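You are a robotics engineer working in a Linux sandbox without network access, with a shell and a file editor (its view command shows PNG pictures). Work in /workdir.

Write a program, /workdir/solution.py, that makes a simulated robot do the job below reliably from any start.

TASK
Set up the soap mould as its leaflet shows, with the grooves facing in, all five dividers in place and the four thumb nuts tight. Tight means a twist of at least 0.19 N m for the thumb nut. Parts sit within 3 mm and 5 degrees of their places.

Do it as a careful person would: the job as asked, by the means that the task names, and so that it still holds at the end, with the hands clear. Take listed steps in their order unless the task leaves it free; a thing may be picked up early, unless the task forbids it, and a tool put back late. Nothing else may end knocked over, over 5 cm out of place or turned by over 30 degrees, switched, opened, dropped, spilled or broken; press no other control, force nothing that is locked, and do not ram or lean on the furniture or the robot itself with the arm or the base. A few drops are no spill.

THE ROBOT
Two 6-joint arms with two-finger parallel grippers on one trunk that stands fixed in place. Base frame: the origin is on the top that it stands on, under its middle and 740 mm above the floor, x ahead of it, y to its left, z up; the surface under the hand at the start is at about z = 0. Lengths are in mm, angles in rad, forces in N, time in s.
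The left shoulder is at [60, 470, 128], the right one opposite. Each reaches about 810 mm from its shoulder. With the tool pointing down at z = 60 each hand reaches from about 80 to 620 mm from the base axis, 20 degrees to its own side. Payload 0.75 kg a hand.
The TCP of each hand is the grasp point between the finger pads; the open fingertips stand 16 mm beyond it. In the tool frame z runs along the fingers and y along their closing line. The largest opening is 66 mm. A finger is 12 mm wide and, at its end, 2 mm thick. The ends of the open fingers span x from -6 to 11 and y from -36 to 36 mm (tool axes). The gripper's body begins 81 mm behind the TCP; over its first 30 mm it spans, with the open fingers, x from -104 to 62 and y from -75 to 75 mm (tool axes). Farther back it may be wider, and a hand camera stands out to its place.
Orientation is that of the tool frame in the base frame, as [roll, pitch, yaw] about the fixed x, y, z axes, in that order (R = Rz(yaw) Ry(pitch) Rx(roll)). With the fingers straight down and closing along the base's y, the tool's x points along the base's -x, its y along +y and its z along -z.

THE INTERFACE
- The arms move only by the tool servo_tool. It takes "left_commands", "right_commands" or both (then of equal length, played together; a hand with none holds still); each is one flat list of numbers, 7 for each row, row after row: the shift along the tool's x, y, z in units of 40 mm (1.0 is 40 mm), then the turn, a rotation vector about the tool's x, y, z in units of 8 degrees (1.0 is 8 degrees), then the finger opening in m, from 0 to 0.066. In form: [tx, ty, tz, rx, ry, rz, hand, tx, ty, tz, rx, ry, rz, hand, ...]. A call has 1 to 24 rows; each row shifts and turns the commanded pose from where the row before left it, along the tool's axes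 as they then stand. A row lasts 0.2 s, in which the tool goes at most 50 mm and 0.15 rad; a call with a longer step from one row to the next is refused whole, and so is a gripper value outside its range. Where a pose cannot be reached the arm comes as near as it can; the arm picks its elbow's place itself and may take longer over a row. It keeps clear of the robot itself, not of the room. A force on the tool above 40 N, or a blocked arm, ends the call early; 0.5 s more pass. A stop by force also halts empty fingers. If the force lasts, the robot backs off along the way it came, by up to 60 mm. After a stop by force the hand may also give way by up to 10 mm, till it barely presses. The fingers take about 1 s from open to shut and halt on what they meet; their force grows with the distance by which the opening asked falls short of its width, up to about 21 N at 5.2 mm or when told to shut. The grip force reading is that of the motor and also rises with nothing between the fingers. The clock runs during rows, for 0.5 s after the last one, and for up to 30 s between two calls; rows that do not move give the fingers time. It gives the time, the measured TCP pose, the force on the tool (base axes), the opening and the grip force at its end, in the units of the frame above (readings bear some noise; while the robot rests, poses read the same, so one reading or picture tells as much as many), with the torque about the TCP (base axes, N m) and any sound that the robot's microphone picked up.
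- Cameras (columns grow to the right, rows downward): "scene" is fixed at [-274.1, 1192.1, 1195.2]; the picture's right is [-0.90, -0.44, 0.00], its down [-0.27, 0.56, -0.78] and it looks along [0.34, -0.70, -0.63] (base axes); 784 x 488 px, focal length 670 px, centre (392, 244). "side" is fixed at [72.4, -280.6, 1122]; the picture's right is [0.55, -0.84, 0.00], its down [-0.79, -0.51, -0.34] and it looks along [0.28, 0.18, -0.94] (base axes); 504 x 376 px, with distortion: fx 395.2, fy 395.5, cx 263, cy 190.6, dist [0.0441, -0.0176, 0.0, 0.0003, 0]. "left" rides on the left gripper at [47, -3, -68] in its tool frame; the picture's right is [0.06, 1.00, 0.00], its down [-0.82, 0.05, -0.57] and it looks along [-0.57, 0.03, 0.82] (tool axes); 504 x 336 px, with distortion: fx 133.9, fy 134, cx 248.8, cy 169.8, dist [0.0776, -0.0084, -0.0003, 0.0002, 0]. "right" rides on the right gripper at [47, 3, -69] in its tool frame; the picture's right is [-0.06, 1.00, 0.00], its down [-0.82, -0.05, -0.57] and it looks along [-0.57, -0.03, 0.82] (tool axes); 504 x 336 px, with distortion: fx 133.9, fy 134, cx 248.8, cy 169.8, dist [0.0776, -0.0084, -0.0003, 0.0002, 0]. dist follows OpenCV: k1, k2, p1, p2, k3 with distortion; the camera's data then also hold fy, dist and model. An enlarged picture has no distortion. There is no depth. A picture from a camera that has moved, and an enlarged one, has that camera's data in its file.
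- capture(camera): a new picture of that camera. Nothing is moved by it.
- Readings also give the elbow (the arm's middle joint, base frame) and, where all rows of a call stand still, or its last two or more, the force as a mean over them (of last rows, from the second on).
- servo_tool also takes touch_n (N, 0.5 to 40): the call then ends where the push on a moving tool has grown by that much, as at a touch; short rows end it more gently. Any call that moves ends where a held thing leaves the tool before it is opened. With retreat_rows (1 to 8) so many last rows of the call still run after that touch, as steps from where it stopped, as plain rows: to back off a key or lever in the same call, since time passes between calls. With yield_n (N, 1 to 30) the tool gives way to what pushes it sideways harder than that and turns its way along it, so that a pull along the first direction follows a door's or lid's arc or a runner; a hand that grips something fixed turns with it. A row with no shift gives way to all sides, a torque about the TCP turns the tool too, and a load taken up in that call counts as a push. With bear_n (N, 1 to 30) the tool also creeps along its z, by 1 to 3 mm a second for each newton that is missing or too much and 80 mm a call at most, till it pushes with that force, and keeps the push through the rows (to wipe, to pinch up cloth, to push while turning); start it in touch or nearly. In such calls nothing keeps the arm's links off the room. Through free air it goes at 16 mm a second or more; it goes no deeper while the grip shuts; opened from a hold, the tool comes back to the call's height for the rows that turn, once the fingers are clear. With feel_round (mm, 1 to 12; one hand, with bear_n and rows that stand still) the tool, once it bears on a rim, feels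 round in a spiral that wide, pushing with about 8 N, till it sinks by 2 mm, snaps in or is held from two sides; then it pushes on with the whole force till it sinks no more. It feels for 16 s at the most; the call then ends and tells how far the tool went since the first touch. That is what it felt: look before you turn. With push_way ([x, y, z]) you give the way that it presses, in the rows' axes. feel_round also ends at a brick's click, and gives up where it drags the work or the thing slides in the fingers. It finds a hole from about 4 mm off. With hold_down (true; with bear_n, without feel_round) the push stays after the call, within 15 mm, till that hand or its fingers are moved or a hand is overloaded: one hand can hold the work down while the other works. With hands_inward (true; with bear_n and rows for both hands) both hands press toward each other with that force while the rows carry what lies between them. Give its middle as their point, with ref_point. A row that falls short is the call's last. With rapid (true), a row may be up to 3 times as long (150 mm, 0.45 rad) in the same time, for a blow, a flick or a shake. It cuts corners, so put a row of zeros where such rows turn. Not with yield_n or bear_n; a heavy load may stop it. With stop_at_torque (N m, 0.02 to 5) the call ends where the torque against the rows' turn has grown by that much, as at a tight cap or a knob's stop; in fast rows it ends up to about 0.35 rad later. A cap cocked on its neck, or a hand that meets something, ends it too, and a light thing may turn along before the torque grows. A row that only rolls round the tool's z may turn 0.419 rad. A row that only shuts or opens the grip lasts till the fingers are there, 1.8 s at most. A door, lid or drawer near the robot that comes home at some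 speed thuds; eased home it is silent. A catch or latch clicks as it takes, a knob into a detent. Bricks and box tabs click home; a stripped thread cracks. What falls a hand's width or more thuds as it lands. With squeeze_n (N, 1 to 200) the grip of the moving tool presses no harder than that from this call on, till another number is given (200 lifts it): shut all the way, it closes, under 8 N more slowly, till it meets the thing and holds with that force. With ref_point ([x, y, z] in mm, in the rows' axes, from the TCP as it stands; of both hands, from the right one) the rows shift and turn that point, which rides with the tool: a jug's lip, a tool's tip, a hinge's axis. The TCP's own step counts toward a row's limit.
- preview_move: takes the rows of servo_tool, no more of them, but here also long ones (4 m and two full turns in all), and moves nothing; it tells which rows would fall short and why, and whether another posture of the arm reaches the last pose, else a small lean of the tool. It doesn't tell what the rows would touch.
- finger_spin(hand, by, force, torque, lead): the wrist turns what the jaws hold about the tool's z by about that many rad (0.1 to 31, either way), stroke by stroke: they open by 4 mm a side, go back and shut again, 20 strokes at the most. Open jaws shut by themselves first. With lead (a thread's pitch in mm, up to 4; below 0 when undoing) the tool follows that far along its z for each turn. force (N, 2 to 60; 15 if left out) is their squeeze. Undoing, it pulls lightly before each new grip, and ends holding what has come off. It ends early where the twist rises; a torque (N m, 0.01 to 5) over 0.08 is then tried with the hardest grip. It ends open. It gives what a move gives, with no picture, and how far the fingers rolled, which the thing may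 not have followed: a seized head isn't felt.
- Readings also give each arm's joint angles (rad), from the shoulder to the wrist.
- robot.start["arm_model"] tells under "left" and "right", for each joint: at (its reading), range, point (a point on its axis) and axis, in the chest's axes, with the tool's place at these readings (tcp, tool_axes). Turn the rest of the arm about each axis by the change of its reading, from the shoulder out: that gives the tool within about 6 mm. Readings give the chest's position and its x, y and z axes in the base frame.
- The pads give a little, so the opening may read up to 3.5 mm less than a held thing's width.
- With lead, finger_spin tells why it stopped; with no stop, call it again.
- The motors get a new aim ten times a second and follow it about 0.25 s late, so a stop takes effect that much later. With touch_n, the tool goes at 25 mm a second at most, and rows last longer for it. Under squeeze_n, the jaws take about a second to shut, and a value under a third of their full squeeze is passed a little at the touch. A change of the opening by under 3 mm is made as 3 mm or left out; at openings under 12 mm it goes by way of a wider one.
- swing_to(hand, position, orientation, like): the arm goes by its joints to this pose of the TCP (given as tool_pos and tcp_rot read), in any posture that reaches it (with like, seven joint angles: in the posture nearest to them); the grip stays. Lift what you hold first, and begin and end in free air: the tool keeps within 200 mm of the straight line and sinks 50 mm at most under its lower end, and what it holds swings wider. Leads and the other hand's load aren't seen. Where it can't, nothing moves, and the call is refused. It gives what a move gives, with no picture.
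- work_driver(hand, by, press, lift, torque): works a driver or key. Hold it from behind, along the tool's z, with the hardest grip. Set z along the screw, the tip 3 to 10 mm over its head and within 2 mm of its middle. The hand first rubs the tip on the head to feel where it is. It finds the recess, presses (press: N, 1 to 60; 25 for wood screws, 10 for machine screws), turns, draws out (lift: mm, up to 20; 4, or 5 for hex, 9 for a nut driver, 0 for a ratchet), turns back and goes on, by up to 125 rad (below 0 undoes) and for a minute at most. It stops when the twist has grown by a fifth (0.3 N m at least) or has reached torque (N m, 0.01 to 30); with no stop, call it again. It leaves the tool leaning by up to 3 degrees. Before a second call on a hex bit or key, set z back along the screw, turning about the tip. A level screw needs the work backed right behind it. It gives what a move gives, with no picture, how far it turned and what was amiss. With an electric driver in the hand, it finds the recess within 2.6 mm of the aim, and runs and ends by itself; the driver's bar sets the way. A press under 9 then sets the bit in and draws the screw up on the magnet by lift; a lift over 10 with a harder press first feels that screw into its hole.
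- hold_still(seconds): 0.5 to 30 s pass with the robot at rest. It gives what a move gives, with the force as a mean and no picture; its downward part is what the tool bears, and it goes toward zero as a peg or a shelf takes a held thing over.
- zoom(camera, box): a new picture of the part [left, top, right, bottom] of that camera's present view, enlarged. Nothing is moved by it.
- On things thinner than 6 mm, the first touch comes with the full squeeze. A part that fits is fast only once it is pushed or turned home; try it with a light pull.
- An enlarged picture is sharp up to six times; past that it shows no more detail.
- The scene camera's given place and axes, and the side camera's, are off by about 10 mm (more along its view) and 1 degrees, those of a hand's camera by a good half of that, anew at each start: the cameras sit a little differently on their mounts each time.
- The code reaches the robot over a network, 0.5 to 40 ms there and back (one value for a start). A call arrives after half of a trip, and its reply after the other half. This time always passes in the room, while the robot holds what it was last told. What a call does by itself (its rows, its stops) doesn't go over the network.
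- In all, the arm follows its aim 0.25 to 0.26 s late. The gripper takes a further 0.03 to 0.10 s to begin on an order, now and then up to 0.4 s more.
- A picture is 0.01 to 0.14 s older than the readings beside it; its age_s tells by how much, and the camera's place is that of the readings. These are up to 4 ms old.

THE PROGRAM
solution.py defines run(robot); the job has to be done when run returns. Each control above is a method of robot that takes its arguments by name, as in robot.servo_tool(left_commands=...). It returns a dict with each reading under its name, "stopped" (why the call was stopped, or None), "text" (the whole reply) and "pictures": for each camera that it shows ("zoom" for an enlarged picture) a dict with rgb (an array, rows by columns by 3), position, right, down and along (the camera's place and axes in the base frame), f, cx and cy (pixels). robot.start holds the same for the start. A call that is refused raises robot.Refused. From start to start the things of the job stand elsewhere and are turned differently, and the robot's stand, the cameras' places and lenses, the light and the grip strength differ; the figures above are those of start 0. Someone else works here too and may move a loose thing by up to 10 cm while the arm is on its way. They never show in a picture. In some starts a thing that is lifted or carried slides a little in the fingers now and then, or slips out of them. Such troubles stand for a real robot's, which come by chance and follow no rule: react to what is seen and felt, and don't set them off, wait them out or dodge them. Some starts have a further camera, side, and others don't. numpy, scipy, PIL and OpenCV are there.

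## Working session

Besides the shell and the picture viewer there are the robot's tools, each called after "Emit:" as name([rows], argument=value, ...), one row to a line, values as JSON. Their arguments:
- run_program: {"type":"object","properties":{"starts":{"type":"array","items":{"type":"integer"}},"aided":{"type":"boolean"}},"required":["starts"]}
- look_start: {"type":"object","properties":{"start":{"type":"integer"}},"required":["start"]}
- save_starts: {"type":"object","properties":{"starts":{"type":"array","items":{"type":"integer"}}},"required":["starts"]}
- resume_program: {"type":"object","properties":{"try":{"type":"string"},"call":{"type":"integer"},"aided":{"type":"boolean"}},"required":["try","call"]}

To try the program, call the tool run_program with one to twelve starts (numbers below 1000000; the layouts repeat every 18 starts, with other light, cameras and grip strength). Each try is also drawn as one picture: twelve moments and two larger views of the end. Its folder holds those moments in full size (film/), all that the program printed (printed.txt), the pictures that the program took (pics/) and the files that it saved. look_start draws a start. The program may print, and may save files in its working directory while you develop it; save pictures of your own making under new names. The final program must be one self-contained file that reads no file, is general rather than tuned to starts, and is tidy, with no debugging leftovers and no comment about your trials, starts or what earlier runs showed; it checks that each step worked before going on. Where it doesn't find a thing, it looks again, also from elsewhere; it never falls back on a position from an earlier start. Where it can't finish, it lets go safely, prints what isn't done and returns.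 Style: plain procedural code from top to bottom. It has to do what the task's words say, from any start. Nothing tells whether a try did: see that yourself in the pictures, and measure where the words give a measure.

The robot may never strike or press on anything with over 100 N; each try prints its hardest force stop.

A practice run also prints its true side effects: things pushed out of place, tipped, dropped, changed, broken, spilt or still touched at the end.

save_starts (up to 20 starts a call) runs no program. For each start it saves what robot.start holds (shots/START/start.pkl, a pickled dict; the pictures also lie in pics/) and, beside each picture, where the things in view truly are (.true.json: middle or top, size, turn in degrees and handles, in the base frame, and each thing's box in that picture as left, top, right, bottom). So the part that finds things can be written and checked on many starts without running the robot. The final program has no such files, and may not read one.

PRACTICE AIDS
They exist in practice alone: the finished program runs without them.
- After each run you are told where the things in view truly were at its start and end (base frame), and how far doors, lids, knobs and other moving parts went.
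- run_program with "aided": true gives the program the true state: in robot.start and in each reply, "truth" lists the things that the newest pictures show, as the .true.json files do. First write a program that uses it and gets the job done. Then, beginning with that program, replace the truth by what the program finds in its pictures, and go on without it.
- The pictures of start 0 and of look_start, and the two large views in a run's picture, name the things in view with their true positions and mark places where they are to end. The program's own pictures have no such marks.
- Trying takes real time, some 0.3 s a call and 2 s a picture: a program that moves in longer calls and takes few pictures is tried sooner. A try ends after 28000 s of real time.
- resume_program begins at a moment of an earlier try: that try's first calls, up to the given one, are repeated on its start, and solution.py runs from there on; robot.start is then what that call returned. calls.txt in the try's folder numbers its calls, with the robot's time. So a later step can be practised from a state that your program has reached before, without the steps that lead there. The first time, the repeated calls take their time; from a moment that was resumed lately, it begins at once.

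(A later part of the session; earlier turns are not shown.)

View /workdir/v/o.jpg

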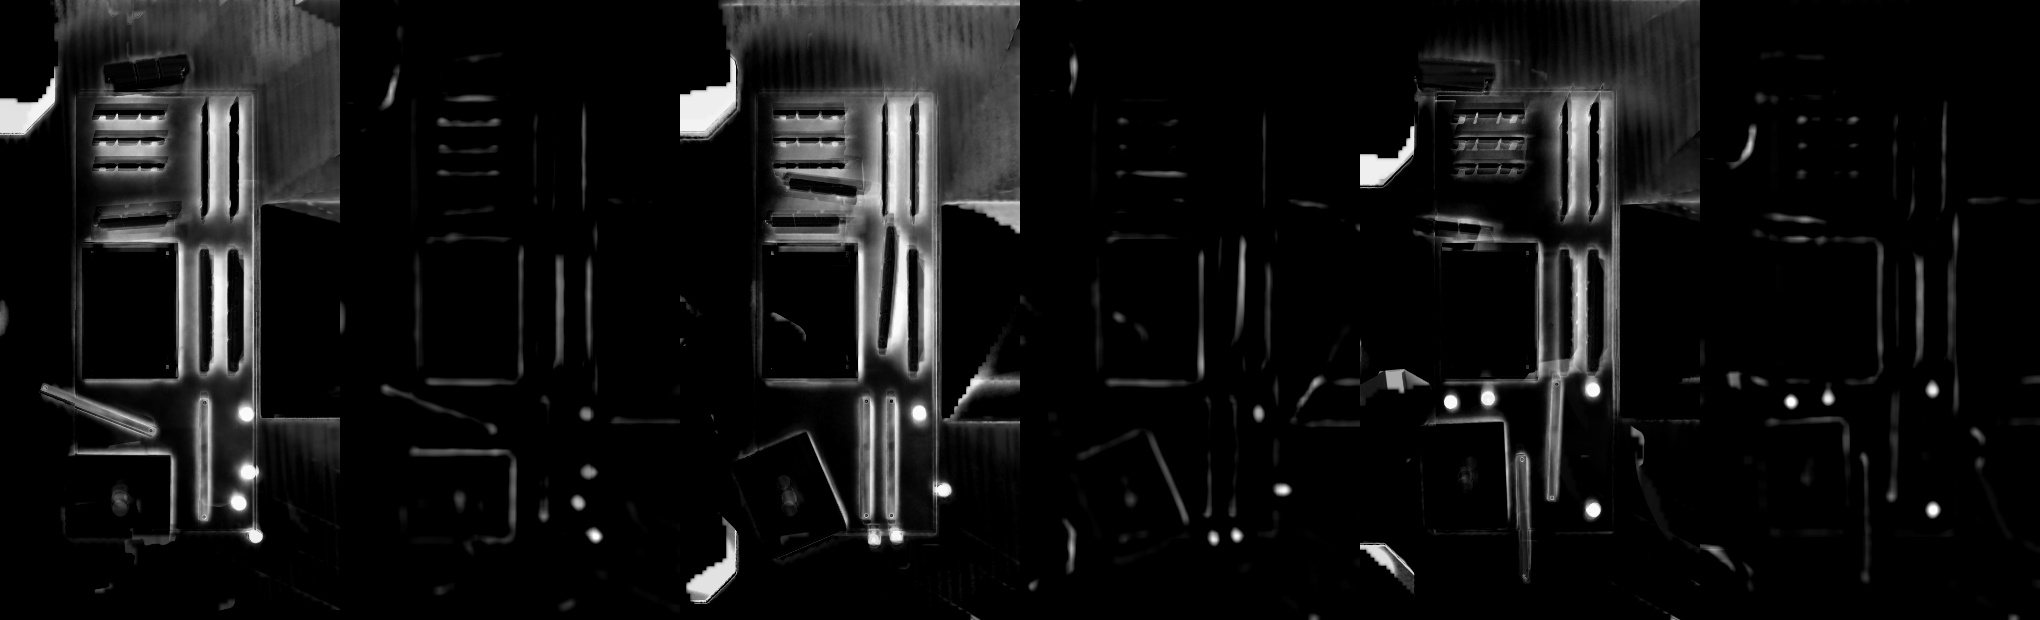

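```bash
cd /workdir && ls && wc -l src/*.py && cat src/a_geom.py src/b_shapes.py
```

```text
cks.txt
dev.py
explib.py
head.py
kin.py
kin2.py
lg.sh
mk.sh
mont.py
old
pics
runs
shots
solution.py
src
start0
t1.py
v
vis0.py
x1.py
x2.py
x3.py
x4.py
x5.py
x6.py
   89 src/a_geom.py
  152 src/b_shapes.py
  212 src/c_fit.py
  281 src/d_arm.py
  113 src/e_look.py
  184 src/f_find.py
  138 src/g_plan.py
  177 src/h_hand.py
   72 src/z_dev.py
 1418 total
"""Sets up the soap mould: walls, dividers, lid, clamp bars and thumb nuts, in the leaflet's order.

The parts are found by fitting their shapes to the pictures, and the same fits calibrate cameras
and arms. All poses are 4 x 4 matrices in the mould's frame (origin on the table under the middle
of the base plate, y along its long side), in mm and rad.
"""
from itertools import product
from types import SimpleNamespace as Record

import cv2
import numpy as np
from scipy.spatial.transform import Rotation

# ---------------------------------------------------------------- poses

X, Y, Z = np.eye(3)
DEG = np.pi / 180
DOWN = np.diag([-1.0, 1, -1])


def norm(v):
    return np.sqrt(np.square(v).sum(-1))


def unit(v):
    return np.asarray(v, float) / (norm(v)[..., None] + 1e-12)


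def ramp(value, zero, one):
    return np.clip((value - zero) / (one - zero), 0, 1)


def turn(rv):
    return cv2.Rodrigues(np.asarray(rv, float).reshape(3, 1))[0]


def rotvec(R):
    return Rotation.from_matrix(R).as_rotvec()


def pose(p=(0, 0, 0), R=np.eye(3)):
    T = np.eye(4)
    T[:3, :3], T[:3, 3] = R, p
    return T


def level(x, y, z, yaw=0):
    return pose((x, y, z), turn(yaw * DEG * Z))


def inv(T):
    return pose(-T[:3, :3].T @ T[:3, 3], T[:3, :3].T)


def apply(T, points):
    return np.asarray(points, float) @ T[:3, :3].T + T[:3, 3]


def shifted(T, d):
    return pose(T[:3, 3] + d, T[:3, :3])


def turned(T, rv, about):
    """T turned by the rotation vector rv about a point."""
    R = turn(rv)
    return pose(about + R @ (T[:3, 3] - about), R @ T[:3, :3])


def from_vec(v):
    return pose(v[:3], turn(v[3:]))


def to_vec(T):
    return np.r_[T[:3, 3], rotvec(T[:3, :3])]


def between(A, B, share):
    step = rotvec(A[:3, :3].T @ B[:3, :3])
    return pose(A[:3, 3] + share * (B[:3, 3] - A[:3, 3]), A[:3, :3] @ turn(share * step))


def gap(A, B):
    """Distance and angle between two poses."""
    return norm(A[:3, 3] - B[:3, 3]), norm(rotvec(A[:3, :3].T @ B[:3, :3]))


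def tilt(T):
    return np.arccos(np.clip(T[2, 2], -1, 1))


# ---------------------------------------------------------------- the kit
# A shape has edge points (place, tangent, the normals of the two faces), round shafts whose
# outline depends on the view, and boxes that stand for its bulk. A part's origin is its
# middle, with x along it and any grooves on its +y side.

MAT_TOP, PLATE_TOP, LID_TOP, ROD_TOP = 10, 26, 76, 102.6
ROD_X, ROD_Y = 75, 114
LONG_GROOVES, SHORT_GROOVES = (-54, 0, 54), (-23, 23)


def new_shape(colour, rough=0.15):
    return Record(colour=colour, rough=rough, edges=np.zeros((0, 4, 3)), shafts=[], boxes=[])


def add_line(shape, a, b, n1, n2):
    a, b = np.array(a, float), np.array(b, float)
    length = norm(b - a)
    trim = min(0.8, length / 4) / length
    t = np.linspace(trim, 1 - trim, int(2 * length) + 1)[:, None]
    rows = np.broadcast_arrays(a + t * (b - a), unit(b - a), unit(n1), unit(n2))
    shape.edges = np.concatenate([shape.edges, np.stack(rows, 1)])


def add_ring(shape, centre, radius, face, outward=1, undercut=0):
    t = np.linspace(0, 2 * np.pi, int(radius * 4 * np.pi), endpoint=False)[:, None]
    out = np.cos(t) * X + np.sin(t) * Y
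    rows = np.broadcast_arrays(np.array(centre) + radius * out, np.cross(Z, out), face * Z,
                               unit(outward * out - undercut * face * Z))
    shape.edges = np.concatenate([shape.edges, np.stack(rows, 1)])


def add_shaft(shape, x, y, radius, z0, z1, rings=(1, -1)):
    shape.shafts.append((x, y, radius, z0, z1))
    for face in rings:
        add_ring(shape, (x, y, z1 if face > 0 else z0), radius, face)
    for a, b in ((0.92, 0.37), (0.37, 0.92), (0.7, 0.7)):
        shape.boxes.append([(x - a * radius, y - b * radius, z0), (x + a * radius, y + b * radius, z1)])


def add_slab(shape, corners, half, gaps=()):
    """A board with these anticlockwise x-z corners; the level edges of its +y face have gaps."""
    points = np.array([(x, 0, z) for x, z in corners], float)
    ends = np.roll(points, -1, 0)
    normals = np.cross(Y, unit(ends - points))
    for a, b, n, before in zip(points, ends, normals, np.roll(normals, 1, 0)):
        add_line(shape, a - half * Y, a + half * Y, n, before)
        add_line(shape, a - half * Y, b - half * Y, n, -Y)
        cuts = [a[0], b[0]]
        if abs(n[2]) > 0.9:
            cuts = sorted(cuts + [x for g in gaps for x in g if min(cuts) < x < max(cuts)])
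        for x0, x1 in zip(cuts[::2], cuts[1::2]):
            add_line(shape, (x0, half, a[2]), (x1, half, b[2]), n, Y)


def block_shape(colour, x, y, z0, z1):
    shape = new_shape(colour)
    add_slab(shape, [(-x, z0), (x, z0), (x, z1), (-x, z1)], y)
    shape.boxes.append([(-x, -y, z0), (x, y, z1)])
    return shape


def wall_shapes(half, top, ears_up, grooves):
    shape, body, lap = new_shape("wood"), half - 16.5, 20.1 - top
    if ears_up:
        right, ear = [(body, -top), (body, lap), (half, lap), (half, top)], (lap, top)
    else:
        right, ear = [(half, -top), (half, lap), (body, lap), (body, top)], (-top, lap)
    add_slab(shape, right + [(-x, z) for x, z in right[::-1]], 8, [(g - 4.5, g + 4.5) for g in grooves])
    shape.boxes += [[(-body, -8, -top), (body, 8, top)], [(-half, -8, ear[0]), (half, 8, ear[1])]]
    for side in (-1, 1):
        add_ring(shape, (side * (half - 8), 0, ear[1]), 3.8, 1, -1)
        add_ring(shape, (side * (half - 8), 0, ear[0]), 3.8, -1, -1)
        for g in grooves:
            add_line(shape, (g + side * 4.5, 8, top), (g + side * 4.5, 2, top), Z, -side * X)
            add_line(shape, (g + side * 2.6, 8, -top), (g + side * 2.6, 8, top - 6), Y, -side * X)
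    for g in grooves:
        add_line(shape, (g - 4.5, 2, top), (g + 4.5, 2, top), Z, Y)
    return [shape]


def divider_shapes(colour, half, slots, slots_up):
    shape, side = new_shape(colour), [(4.6, 16), (2.6, 11), (2.6, -0.8)]
    corners = [(-half, -16), (half, -16), (half, 16)]
    for s in slots[::-1]:
        corners += [(s + x, z) for x, z in side] + [(s - x, z) for x, z in side[::-1]]
    corners.append((-half, 16))
    add_slab(shape, corners if slots_up else [(-x, -z) for x, z in corners], 2)
    shape.boxes.append([(-half, -2, -16), (half, 2, 16)])
    return [shape]


def bar_shapes():
    shape = block_shape("brown", 122, 8, -6, 6)
    for side in (-1, 1):
        for face in (-1, 1):
            add_ring(shape, (side * ROD_Y, 0, 6 * face), 3.8, face, -1)
    return [shape]


def lid_shapes():
    board, knob = block_shape("wood", 105, 83, -15.3, -5.6), new_shape("brown")
    board.boxes.append([(-100, -62, -21.5), (100, 62, -15.3)])
    add_shaft(knob, 0, 0, 11.7, -5.6, 13.5, rings=(-1,))
    add_shaft(knob, 0, 0, 14.3, 13.5, 21.5)
    return [board, knob]


def nut_shapes():
    shape = new_shape("black", rough=0.3)
    add_shaft(shape, 0, 0, 12.6, -2.9, 7.6, rings=(-1,))
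    add_shaft(shape, 0, 0, 7.25, -8, -2.9, rings=(-1,))
    add_ring(shape, (0, 0, 8), 12, 1)
    add_ring(shape, (0, 0, 8), 3.3, 1, undercut=3)
    return [shape]


def mat_shapes():
    shape = block_shape("grey", 180, 440, MAT_TOP - 0.2, MAT_TOP)
    shape.boxes.append([(-180, -440, 0), (180, 440, MAT_TOP)])
    return [shape]


def base_shapes():
    rods = new_shape("steel")
    for x in (-ROD_X, ROD_X):
        for y in (-ROD_Y, ROD_Y):
            add_shaft(rods, x, y, 2.95, PLATE_TOP, ROD_TOP - 2, rings=(-1,))
            add_ring(rods, (x, y, ROD_TOP), 2, 1)
    return [block_shape("white", 94.8, 133.8, 14.2, PLATE_TOP), rods]


SHAPES = {"long wall": wall_shapes(122, 20, False, LONG_GROOVES),
          "short wall": wall_shapes(83, 25, True, SHORT_GROOVES),
          "long divider": divider_shapes("blue", 111, LONG_GROOVES, True),
          "short divider": divider_shapes("yellow", 72, SHORT_GROOVES, False),
          "lid": lid_shapes(), "bar": bar_shapes(), "nut": nut_shapes(), "base": base_shapes(),
          "mat": mat_shapes(), "leaflet": [block_shape("white", 210, 1, -148, 148)]}
BOXES = {kind: np.array([box for shape in shapes for box in shape.boxes], float) for kind, shapes in SHAPES.items()}
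HALF = {kind: boxes[:, 1].max(0) for kind, boxes in BOXES.items()}

# The leaflet's steps, with the places where the parts of each kind end.
JOB = {"long wall": [level(ROD_X, 0, 46, 90), level(-ROD_X, 0, 46, -90)],
       "short wall": [level(0, ROD_Y, 51, 180), level(0, -ROD_Y, 51, 0)],
       "long divider": [level(x, 0, 42, 90) for x in SHORT_GROOVES],
       "short divider": [level(0, y, 42) for y in LONG_GROOVES],
       "lid": [level(0, 0, 81.5, 90)],
       "bar": [level(x, 0, 82, 90) for x in (ROD_X, -ROD_X)],
       "nut": [level(x, y, 96) for x in (ROD_X, -ROD_X) for y in (ROD_Y, -ROD_Y)]}
# The heights above its place at which a part can catch on a rod's tip or an edge.
LEDGES = {"long wall": [76], "short wall": [56, 20], "long divider": [50], "short divider": [40, 31, 15],
          "lid": [10], "bar": [26], "nut": [14]}
```

```bash
cd /workdir && cat src/c_fit.py src/d_arm.py
```

```text
# ---------------------------------------------------------------- fitting shapes to pictures
# Cameras and things hang on frames; a frame has a pose in its parent and a belief about it.

def new_frame(T, parent=None):
    return Record(T=T.copy(), parent=parent, mean=T.copy(), cov=np.eye(6))


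def believe(frame, T, mm, degrees):
    """Expect the frame at T, give or take so much along and about its parent's axes."""
    axes = np.kron(np.eye(2), T[:3, :3])
    sigma = np.r_[np.broadcast_to(mm, 3), np.broadcast_to(degrees, 3) * DEG]
    frame.T, frame.mean, frame.cov = T.copy(), T.copy(), axes.T @ np.diag(sigma ** 2) @ axes
    return frame


def chain(frame):
    return [frame] + chain(frame.parent) if frame else []


def world(frame):
    return world(frame.parent) @ frame.T if frame else np.eye(4)


def new_thing(kind, T):
    return Record(kind=kind, shapes=SHAPES[kind], frame=new_frame(T), goal=None, shown=0, match=0)


def new_view(picture, frame, white, balls):
    """A picture with its camera's frame, and the balls (in that frame) that stand for the robot."""
    rgb = cv2.GaussianBlur((picture["rgb"] / white).astype(np.float32), (0, 0), 0.7)
    return Record(frame=frame, rgb=rgb, grain=float(np.median(norm(rgb[::4, 2::4] - rgb[::4, :-2:4]))) / 2,
                  f=picture["f"], centre=np.array([picture["cx"], picture["cy"]]) - 0.5,
                  size=np.array(rgb.shape[1::-1]), balls=balls[norm(balls[:, :3]) > balls[:, 3] + 3])


def looks_like(rgb, colour):
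    """How much each pixel looks like that material, from 0 to 1."""
    red, green, blue = np.moveaxis(np.log(rgb + 6), -1, 0)
    warm, deep, light = red - green, green - blue, (rgb[..., 0] + rgb[..., 1] + rgb[..., 2]) / 3
    hue, tint = warm / np.maximum(deep, 0.05), abs(warm + deep)
    if colour == "blue":
        return ramp(-warm - deep, 0.3, 0.55)
    if colour == "yellow":
        return ramp(deep, 0.45, 0.8) * ramp(hue, 0.48, 0.33)
    if colour == "wood":
        return ramp(deep, 0.15, 0.27) * ramp(hue, 0.2, 0.32) * ramp(hue, 0.95, 0.72) * ramp(light, 8, 25)
    if colour == "brown":
        return ramp(warm, 0.08, 0.18) * ramp(hue, 0.6, 0.85)
    if colour == "black":
        return ramp(light, 90, 45) * ramp(tint, 0.9, 0.5)
    return ramp(tint, 0.45, 0.25) * {"grey": ramp(light, 25, 45), "white": ramp(light, 50, 110), "steel": 0.8}[colour]


def project(view, points):
    local = apply(inv(world(view.frame)), points)
    return local[..., :2] / np.maximum(local[..., 2:], 1e-3) * view.f + view.centre


def sample(image, uv):
    uv = uv.astype(np.float32)
    return cv2.remap(image, uv[..., 0], uv[..., 1], cv2.INTER_LINEAR)


def hidden(view, points, things):
    """Which points the robot or the things hide from the view."""
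    C = world(view.frame)
    local = apply(inv(C), points)
    depth = unit(local) @ view.balls[:, :3].T
    inside = (view.balls[:, :3] ** 2).sum(1) - depth ** 2 < view.balls[:, 3] ** 2
    out = (inside & (depth > 0) & (depth < norm(local)[:, None])).any(1)
    for thing in things:
        back = inv(world(thing.frame))
        start = apply(back, C[:3, 3])
        ray = (apply(back, points) - start + 1e-9).T[:, None]
        low, high = (BOXES[thing.kind] + [[0.3], [-0.3]] - start).transpose(1, 2, 0)[..., None]
        near, far = np.minimum(low / ray, high / ray).max(0), np.maximum(low / ray, high / ray).min(0)
        out |= ((near < far) & (near < 1) & (far > 0)).any(0)
    return out


def outline(shape, eye):
    """All edge points of a shape for an eye in its own frame."""
    edges = [shape.edges]
    for x, y, radius, z0, z1 in shape.shafts:
        towards = (eye - (x, y, 0)) * (1, 1, 0)
        sine = min(radius / norm(towards), 0.99)
        z = np.arange(z0 + 0.8, z1 - 0.5, 0.5)[:, None]
        for side in (-1, 1):
            out = sine * unit(towards) + side * np.sqrt(1 - sine ** 2) * np.cross(Z, unit(towards))
            rows = (x, y, 0) + radius * out + z * Z, Z, out + unit(towards) / 4, out - unit(towards) / 4
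            edges.append(np.stack(np.broadcast_arrays(*rows), 1))
    return np.concatenate(edges)


def seen_edges(view, thing, shape, blockers):
    """The edge points of one of a thing's shapes that the view should show, 5 pixels apart."""
    T = world(thing.frame)
    eye = apply(inv(T), world(view.frame)[:3, 3])
    edges = outline(shape, eye)
    facing = np.einsum("nkj,nj->nk", edges[:, 2:], unit(eye - edges[:, 0]))
    points = apply(T, edges[:, 0])
    uv = project(view, points)
    along = project(view, points + 0.5 * edges[:, 1] @ T[:3, :3].T) - uv
    keep = np.flatnonzero((facing.max(1) > 0.03) & (uv > 3).all(1) & (uv < view.size - 4).all(1))
    keep = keep[np.diff(np.cumsum(norm(along[keep])) // 5, prepend=-1) > 0]
    keep = keep[~hidden(view, points[keep], blockers)]
    points, uv = points[keep], uv[keep]
    normal = unit(along[keep])[:, ::-1] * (1, -1)
    outward = project(view, points + 0.1 * edges[keep, 2:].sum(1) @ T[:3, :3].T) - uv
    normal *= np.where((normal * outward).sum(1) < 0, -1, 1)[:, None]
    return Record(points=points, uv=uv, normal=normal, rim=facing[keep].min(1) < 0.03, colour=shape.colour)


def edge_slopes(view, thing, seen, free):
    """How far each edge point moves along its normal as the free frames move."""
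    C = world(view.frame)
    local = apply(inv(C), seen.points)
    pull = np.c_[seen.normal, -(seen.normal * local[:, :2]).sum(1) / local[:, 2]] * view.f / local[:, 2:]
    pull = pull @ C[:3, :3].T
    columns = []
    for frame in free:
        sign = any(f is frame for f in chain(thing.frame)) - any(f is frame for f in chain(view.frame))
        W = world(frame)
        columns += [sign * pull @ W[:3, :3], sign * np.cross(seen.points - W[:3, 3], pull) @ W[:3, :3]]
    return np.hstack(columns)


def edge_candidates(view, seen, reach):
    """For each edge point the best picture edges along its normal: offsets and merits."""
    widest = int(reach.max()) + 3
    steps = np.arange(-widest, widest + 1)
    uv = seen.uv[:, None] + steps[:, None] * seen.normal[:, None]
    side = 1.5 * seen.normal[:, None, ::-1] * (1, -1)
    left, middle, right = (sample(view.rgb, uv + k * side) for k in (-1, 0, 1))
    strip = (left + middle + right) / 3
    slope = np.gradient(strip, axis=1)
    across, along = norm(slope), norm(right - left) / 3
    merit = np.clip(across - 1.5 * along - view.grain, 0, None) / (across + 0.008 * strip.sum(-1) + 0.6)
    own = looks_like(strip, seen.colour)
    inner, outer = np.roll(own, 2, 1), np.roll(own, -2, 1)
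    merit *= np.where(seen.rim[:, None], (0.1 + 0.9 * inner) * (1 - 0.5 * outer), 0.1 + 0.6 * np.minimum(inner, outer))
    if seen.colour in ("white", "black"):
        brighter_outside = slope.sum(-1) > 0
        merit *= np.where(seen.rim[:, None] & (brighter_outside == (seen.colour == "white")), 0.2, 1)
    before, after = np.roll(across, 1, 1), np.roll(across, -1, 1)
    merit *= (across > before) & (across >= after) & (abs(steps) <= reach[:, None])
    offset = steps + 0.5 * (after - before) / np.maximum(2 * across - before - after, 1e-9)
    best = np.argsort(-merit * np.exp(-(steps / reach[:, None]) ** 2), 1)[:, :5]
    return np.clip(np.take_along_axis(offset, best, 1), -widest, widest), np.take_along_axis(merit, best, 1)


def solve_edges(slopes, offsets, merits, blur, weight, info, away, starts, widths):
    """Robust linear fit from several starts; returns the best step, its information and its support."""
    steps, rows = starts, slopes * np.sqrt(weight)[:, None]
    outer = (rows[:, :, None] * rows[:, None]).reshape(len(rows), -1)
    for width in widths:
        sigma = np.hypot(blur, width)
        miss = offsets - (steps @ slopes.T)[..., None]
        like = merits * np.exp(-0.5 * (miss / sigma[:, None]) ** 2)
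        share = like / (like.sum(-1, keepdims=True) + 0.15) / sigma[:, None] ** 2
        H = (share.sum(-1) @ outer).reshape(-1, *info.shape) + info
        pull = ((share * miss).sum(-1) * weight) @ slopes - (steps + away) @ info
        steps = steps + np.linalg.solve(H, pull[..., None])[..., 0]
    miss = offsets - (steps @ slopes.T)[..., None]
    support = (merits * np.exp(-0.5 * (miss / (1.5 * blur[:, None])) ** 2)).max(-1)
    score = 3 * support @ weight - 0.5 * (((steps + away) @ info) * (steps + away)).sum(1)
    best = np.argmax(score)
    return steps[best], H[best], support[best]


def fit(views, things, free, blockers, tries=24, rounds=3):
    """Move the free frames till the things' edges lie on those in the views.

    Leaves each free frame's uncertainty in .spread, and on each thing how many edge
    points were in view (.shown) and how well the pictures bore them out (.match).
    """
    info = np.zeros((6 * len(free),) * 2)
    for k, frame in enumerate(free):
        info[6 * k:6 * k + 6, 6 * k:6 * k + 6] = np.linalg.inv(frame.cov)
    cov = prior = np.linalg.inv(info)
    rng = np.random.default_rng(0)
    for n in range(rounds):
        found = []
        for view in views:
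            for k, thing, shape in [(k, thing, shape) for k, thing in enumerate(things) for shape in thing.shapes]:
                seen = seen_edges(view, thing, shape, blockers)
                if len(seen.uv) >= 3:
                    slopes = edge_slopes(view, thing, seen, free)
                    sigma = np.sqrt(((slopes @ (cov + prior / 30 ** n)) * slopes).sum(1))
                    offsets, merits = edge_candidates(view, seen, np.clip(2.5 * sigma + 3, 3, 60))
                    blur = np.hypot(0.6, shape.rough * view.f / norm(seen.points - world(view.frame)[:3, 3]))
                    weight = np.full(len(blur), 0.4 / np.sqrt(1 + len(blur) / 80))
                    found.append((slopes, offsets, merits, blur, weight, np.minimum(sigma, 25), np.full(len(blur), k)))
        if not found:
            support = owner = np.zeros(0)
            break
        slopes, offsets, merits, blur, weight, sigma, owner = map(np.concatenate, zip(*found))
        away = np.concatenate([to_vec(inv(frame.mean) @ frame.T) for frame in free])
        starts = rng.standard_normal((tries if n == 0 else 1, len(info))) @ np.linalg.cholesky(prior).T
        starts[0] = 0
        widths = [sigma * s for s in (0.6, 0.5, 0.4, 0.3, 0.2, 0.15, 0.1, 0.05, 0.02, 0, 0)]
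        step, H, support = solve_edges(slopes, offsets, merits, blur, weight, info, away, starts, widths)
        cov = np.linalg.inv(H)
        for k, frame in enumerate(free):
            frame.T = frame.T @ from_vec(step[6 * k:6 * k + 6])
    for k, frame in enumerate(free):
        frame.spread = cov[6 * k:6 * k + 6, 6 * k:6 * k + 6]
    for k, thing in enumerate(things):
        thing.shown = int((owner == k).sum())
        thing.match = float(support[owner == k].sum() / max(thing.shown, 1))


# ---------------------------------------------------------------- the arms

UPPER_ARM, FOREARM, HAND = np.array([60.0, 0, 300]), 300, 200
JOINT_LOW, JOINT_HIGH = np.array([(-2.0, -1.5, 0.3, -2.4, 0.2, -2.93), (2.0, 1.2, 2.9, 2.4, 2.15, 2.93)])
SPAN = 603                                        # farthest that the wrist is taken from the shoulder
SAG = np.array([0, 20, 11, 0, 0, 0]) / 1000       # how far the joints hang below their command
PLAY = np.array([4, 12, 4.5, 2.5, 1, 5]) / 1000   # how far friction makes them trail it
PAD = np.array([3.0, 0, 13])                      # where the fingers touch, in the tool frame
# An arm's errors: the pose of its stand, the zeros of its joints, the give of two of them, and a
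# small remainder at the tool that holds only near the present pose.
ARM_SPREAD = np.r_[[10] * 3, [0.012] * 3, [0.05] * 6, [0.008] * 2, [0.7] * 3, [0.0025] * 3]

cell = Record(robot=None, reading=None, arms=[], cameras=[], things=[])


def forward(q):
    upper = turn(q[0] * Z) @ turn(q[1] * Y)
    fore = upper @ turn(q[2] * Y)
    R = fore @ turn(q[3] * Z) @ turn(q[4] * Y) @ turn(q[5] * Z)
    return pose(upper @ UPPER_ARM + FOREARM * fore[:, 2] + HAND * R[:, 2], R)


def wrist_of(T):
    return T[..., :3, 3] - HAND * T[..., :3, 2]


def inverse(T):
    """Joint angles for one tool pose or an array of them, given from the shoulder."""
    wrist, upper, crook = wrist_of(T), norm(UPPER_ARM), np.arctan2(UPPER_ARM[0], UPPER_ARM[2])
    x, y, z = np.moveaxis(wrist, -1, 0)
    bend = np.arccos(np.clip((norm(wrist) ** 2 - upper ** 2 - FOREARM ** 2) / (2 * upper * FOREARM), -1, 1))
    lift = np.arctan2(np.hypot(x, y), z) - np.arctan2(FOREARM * np.sin(bend), upper + FOREARM * np.cos(bend))
    heading = np.arctan2(y, x)
    fore = Rotation.from_euler("ZY", np.stack([heading, lift + bend], -1).reshape(-1, 2)).as_matrix()
    W = fore.transpose(0, 2, 1).reshape(T[..., :3, :3].shape) @ T[..., :3, :3]
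    return np.stack([heading, lift - crook, bend + crook, np.arctan2(W[..., 1, 2], W[..., 0, 2]),
                     np.arccos(np.clip(W[..., 2, 2], -1, 1)), np.arctan2(W[..., 2, 1], -W[..., 2, 0])], -1)


def joint_errors(q, error):
    give = np.zeros_like(q)
    give[..., 1], give[..., 2] = np.sin(q[..., 1]) * error[12], np.sin(q[..., 1] + q[..., 2]) * error[13]
    return error[6:12] + give


def tool_at(arm, q, error):
    """Where the tool truly is at these joint readings."""
    return arm.root @ from_vec(error[:6]) @ forward(q + joint_errors(q, error)) @ from_vec(error[14:])


def joints_for(arm, T):
    """The joint readings at which the tool truly is at T."""
    q = inverse(inv(arm.root @ from_vec(arm.error[:6])) @ T @ inv(from_vec(arm.error[14:])))
    return q - joint_errors(q, arm.error)


def shoulder_of(arm):
    return apply(arm.root, arm.error[:3])


def read_pose(reading, name):
    return pose(reading[name + "_tool_pos"], Rotation.from_euler("xyz", reading[name + "_tcp_rot"]).as_matrix())


def camera_pose(picture):
    axes = np.array([picture["right"], picture["down"], picture["along"]]).T
    return pose(picture["position"], Rotation.from_matrix(axes).as_matrix())


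def new_arm(start, name):
    shoulder = np.add(start["arm_model"][name]["point"][1], start["chest position"])
    tool, picture = read_pose(start, name), start["pictures"][name]
    q = inverse(shifted(tool, -shoulder))
    arm = Record(name=name, shoulder=shoulder, root=pose(shoulder), q=q, sent=forward(q - SAG), way=np.zeros(6),
                 error=np.zeros(20), cov=np.diag(ARM_SPREAD ** 2), frame=new_frame(tool), opening=66, width=66,
                 load=None, parked=False)
    arm.camera = new_camera(name, picture, new_frame(inv(tool) @ camera_pose(picture), arm.frame))
    return arm


def new_camera(name, picture, frame):
    return Record(name=name, frame=frame, lens=picture, white=np.ones(3))


def note_reading(reading):
    cell.reading = reading
    for arm in cell.arms:
        q = inverse(shifted(read_pose(reading, arm.name), -arm.shoulder))
        moved = abs(q - arm.q).sum()
        if moved > 0.001:
            fade = np.r_[np.ones(14), np.full(6, 0.9 * np.exp(-moved / 0.5))]
            arm.error, arm.cov = arm.error * fade, arm.cov * np.outer(fade, fade) + np.diag((1 - fade ** 2) * ARM_SPREAD ** 2)
        arm.q, arm.width = q, reading[arm.name + "_width"]
        arm.frame.T = tool_at(arm, q, arm.error)


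def expect_tool(arm):
    """Set the belief about the tool's frame from the calibration; returns how its errors act on it."""
    T = arm.frame.T = arm.frame.mean = tool_at(arm, arm.q, arm.error)
    slopes = np.array([to_vec(inv(T) @ tool_at(arm, arm.q, arm.error + d)) for d in 1e-5 * np.eye(20)]).T / 1e-5
    arm.frame.cov = slopes @ arm.cov @ slopes.T
    return slopes


def learn(arm, slopes):
    """Take a fit of the tool's frame into the calibration."""
    frame = arm.frame
    gain = arm.cov @ slopes.T @ np.linalg.inv(frame.cov)
    step = gain @ to_vec(inv(frame.mean) @ frame.T)
    arm.error = arm.error + step
    arm.cov = arm.cov - gain @ (frame.cov - frame.spread) @ gain.T + np.diag((0.06 * step) ** 2)
    arm.error[14:] += to_vec(inv(tool_at(arm, arm.q, arm.error)) @ frame.T)


# ---------------------------------------------------------------- keeping clear
# The robot is a set of balls (x, y, z, radius); the things are their boxes.

def finger_balls():
    balls = []
    for back in (1, 3, 5.5, 8.5, 12, 16, 21, 27, 34, 42, 51, 61, 72):
        wide = min(back, 62)
        radius, low, high = 1 + 0.18 * wide, -1.8 - 0.42 * wide, 8.5 + 0.3 * wide
        for x in np.linspace(low + radius, high - radius, 4):
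            balls.append((x, 0.08 * wide + radius, 16 - back, radius))
    return np.array(balls)


FINGER = finger_balls()
BODY = np.array([(50, 0, -80, 16), (-82, 0, -106, 26), (-50, 0, -130, 25), (0, 0, -150, 42), (0, 0, -200, 40)]
                + [(x, y, -103, 22) for x in (-10, 10) for y in (-56, -28, 0, 28, 56)], float)


def moved_balls(T, balls):
    return np.c_[apply(T, balls[:, :3]), balls[:, 3]]


def hand_balls(opening):
    finger = FINGER + (0, opening / 2, 0, 0)
    return np.vstack([finger, finger * (1, -1, 1, 1), BODY])


def link_balls(arm, T):
    q = inverse(inv(arm.root) @ T)
    elbow = apply(arm.root, turn(q[0] * Z) @ turn(q[1] * Y) @ UPPER_ARM)
    shoulder = shoulder_of(arm)
    points = np.vstack([np.linspace(wrist_of(T), elbow, 8), np.linspace(elbow, shoulder, 8), [shoulder - 70 * Z]])
    return np.c_[points, [32] * 15 + [55, 90]]


def robot_balls(arms):
    return np.vstack([balls for arm in arms for balls in
                      (moved_balls(arm.frame.T, hand_balls(arm.width)), link_balls(arm, arm.frame.T))])


def body_balls(kind):
    """Points along the edges of a part's boxes."""
    points = []
    for low, high in BOXES[kind]:
        grid = np.stack(np.meshgrid(*[np.linspace(a, b, int((b - a) / 12) + 2) for a, b in zip(low, high)]), -1).reshape(-1, 3)
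        points += list(grid[(np.isclose(grid, low) | np.isclose(grid, high)).sum(1) >= 2])
    return np.c_[points, np.zeros(len(points))]


BULK = {kind: body_balls(kind) for kind in JOB}


def clearance(balls, things):
    """The least gap between the balls and the things or the table."""
    least = (balls[:, 2] - balls[:, 3]).min()
    for thing in things:
        local = apply(inv(world(thing.frame)), balls[:, :3])[:, None]
        beyond = np.maximum(BOXES[thing.kind][:, 0] - local, local - BOXES[thing.kind][:, 1])
        distance = norm(np.maximum(beyond, 0)) + np.minimum(beyond.max(-1), 0)
        least = min(least, (distance.min(1) - balls[:, 3]).min())
    return least


def others(thing):
    return [other for other in cell.things if other is not thing]


def room_at(arm, T):
    """The clearance that the hand, its load and the forearm would have at T."""
    balls = [moved_balls(T, hand_balls(arm.opening if arm.load is None else arm.width)), link_balls(arm, T)[:6]]
    if arm.load:
        balls.append(moved_balls(T @ arm.load.frame.T, BULK[arm.load.kind]))
    return clearance(np.vstack(balls), others(arm.load))


# ---------------------------------------------------------------- moving

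def send(arm, commands, **options):
    """Play rows through these commanded poses; tells whether they all ran."""
    rows = []
    for T in commands:
        distance, angle = gap(arm.sent, T)
        count, start = int(max(distance / 45, angle / 0.14)) + 1, arm.sent
        for k in range(count):
            next_pose = between(start, T, (k + 1) / count)
            step, arm.sent = to_vec(inv(arm.sent) @ next_pose), next_pose
            rows.append([*step[:3] / 40, *step[3:] / (8 * DEG), arm.opening / 1000])
    arm.parked = False
    for k in range(0, len(rows), 24):
        flat = [float(value) for row in rows[k:k + 24] for value in row]
        note_reading(cell.robot.servo_tool(**{arm.name + "_commands": flat}, **options))
        if cell.reading["stopped"]:
            print("   STOPPED", cell.reading["stopped"])  #D
            resync(arm)
            return False
    return True


def resync(arm, trust=(0.8, 0.8, 0.7, 0.6, 0.6, 0.7)):
    """Infer the commanded pose from the readings of an arm that came to rest in free air."""
    inferred = arm.q + arm.way * PLAY - SAG
    doubt = np.clip((inverse(arm.sent) - inferred) * (1 - np.array(trust)), -0.002, 0.002)
    arm.sent = forward(inferred + doubt)


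def drive(arm, path, **options):
    """Take the tool along true poses, leading each joint by its friction."""
    commands, last = [], arm.q
    for q in joints_for(arm, np.array(path)):
        arm.way, last = np.where(abs(q - last) > 0.0008, np.sign(q - last), arm.way), np.where(abs(q - last) > 0.0008, q, last)
        commands.append(forward(q + arm.way * PLAY - SAG))
    return send(arm, commands + commands[-1:], **options)


def in_reach(arm, T):
    """T, drawn in toward the shoulder as far as is needed to reach it."""
    wrist = wrist_of(T) - shoulder_of(arm)
    excess = norm(wrist[:2]) - np.sqrt(max(SPAN ** 2 - wrist[2] ** 2, 0))
    return shifted(T, -max(excess, 0) * unit(wrist * (1, 1, 0)))


def sweep(arm, A, B, step):
    """Poses on the straight line from A to B, spinning the way round that the wrist allows."""
    R, joints = B[:3, :3] @ A[:3, :3].T, joints_for(arm, B) - joints_for(arm, A)
    spin = np.arctan2(R[1, 0] - R[0, 1], R[0, 0] + R[1, 1])
    spin += 2 * np.pi * np.round((joints[0] - joints[5] - spin) / (2 * np.pi))
    swing = rotvec(turn(-spin * Z) @ R)
    count = int(max(gap(A, B)[0] / step, (abs(spin) + norm(swing)) / 0.11)) + 1
    return [pose(A[:3, 3] + s * (B[:3, 3] - A[:3, 3]), turn(s * spin * Z) @ turn(s * swing) @ A[:3, :3])
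            for s in np.arange(1, count + 1) / count]


def move(arm, T, step=12):
    """A straight move through free air."""
    done = drive(arm, sweep(arm, arm.frame.T, T, step))
    resync(arm)
    print("      move", (arm.frame.T[:3, 3] - T[:3, 3]).round(1), round(gap(arm.frame.T, T)[1] / DEG, 2))  #D
    return done


def travel(arm, T):
    """Go up, across as low as the things allow, and down to T."""
    A = arm.frame.T
    for height in max(A[2, 3], T[2, 3]) + np.arange(0, 200, 10):
        up, over = (shifted(P, (height - P[2, 3]) * Z) for P in (A, T))
        across = [in_reach(arm, P) for P in [up] + sweep(arm, up, over, 26)]
        if all(room_at(arm, P) > 16 for P in across):
            break
    path = sweep(arm, A, up, 16) + across[1:] + [over] + sweep(arm, over, T, 12)
    done = drive(arm, [in_reach(arm, P) for P in path])
    resync(arm)
    print("      travel", (arm.frame.T[:3, 3] - T[:3, 3]).round(1), round(gap(arm.frame.T, T)[1] / DEG, 2))  #D
    return done


def set_opening(arm, opening):
    if opening != arm.opening:
        arm.opening = opening
        send(arm, [arm.sent] * 3)


def park(arm):
    if not arm.parked:
        side = np.sign(arm.shoulder[1])
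        arm.parked = travel(arm, arm.root @ pose((210, -30 * side, 80), DOWN))
```

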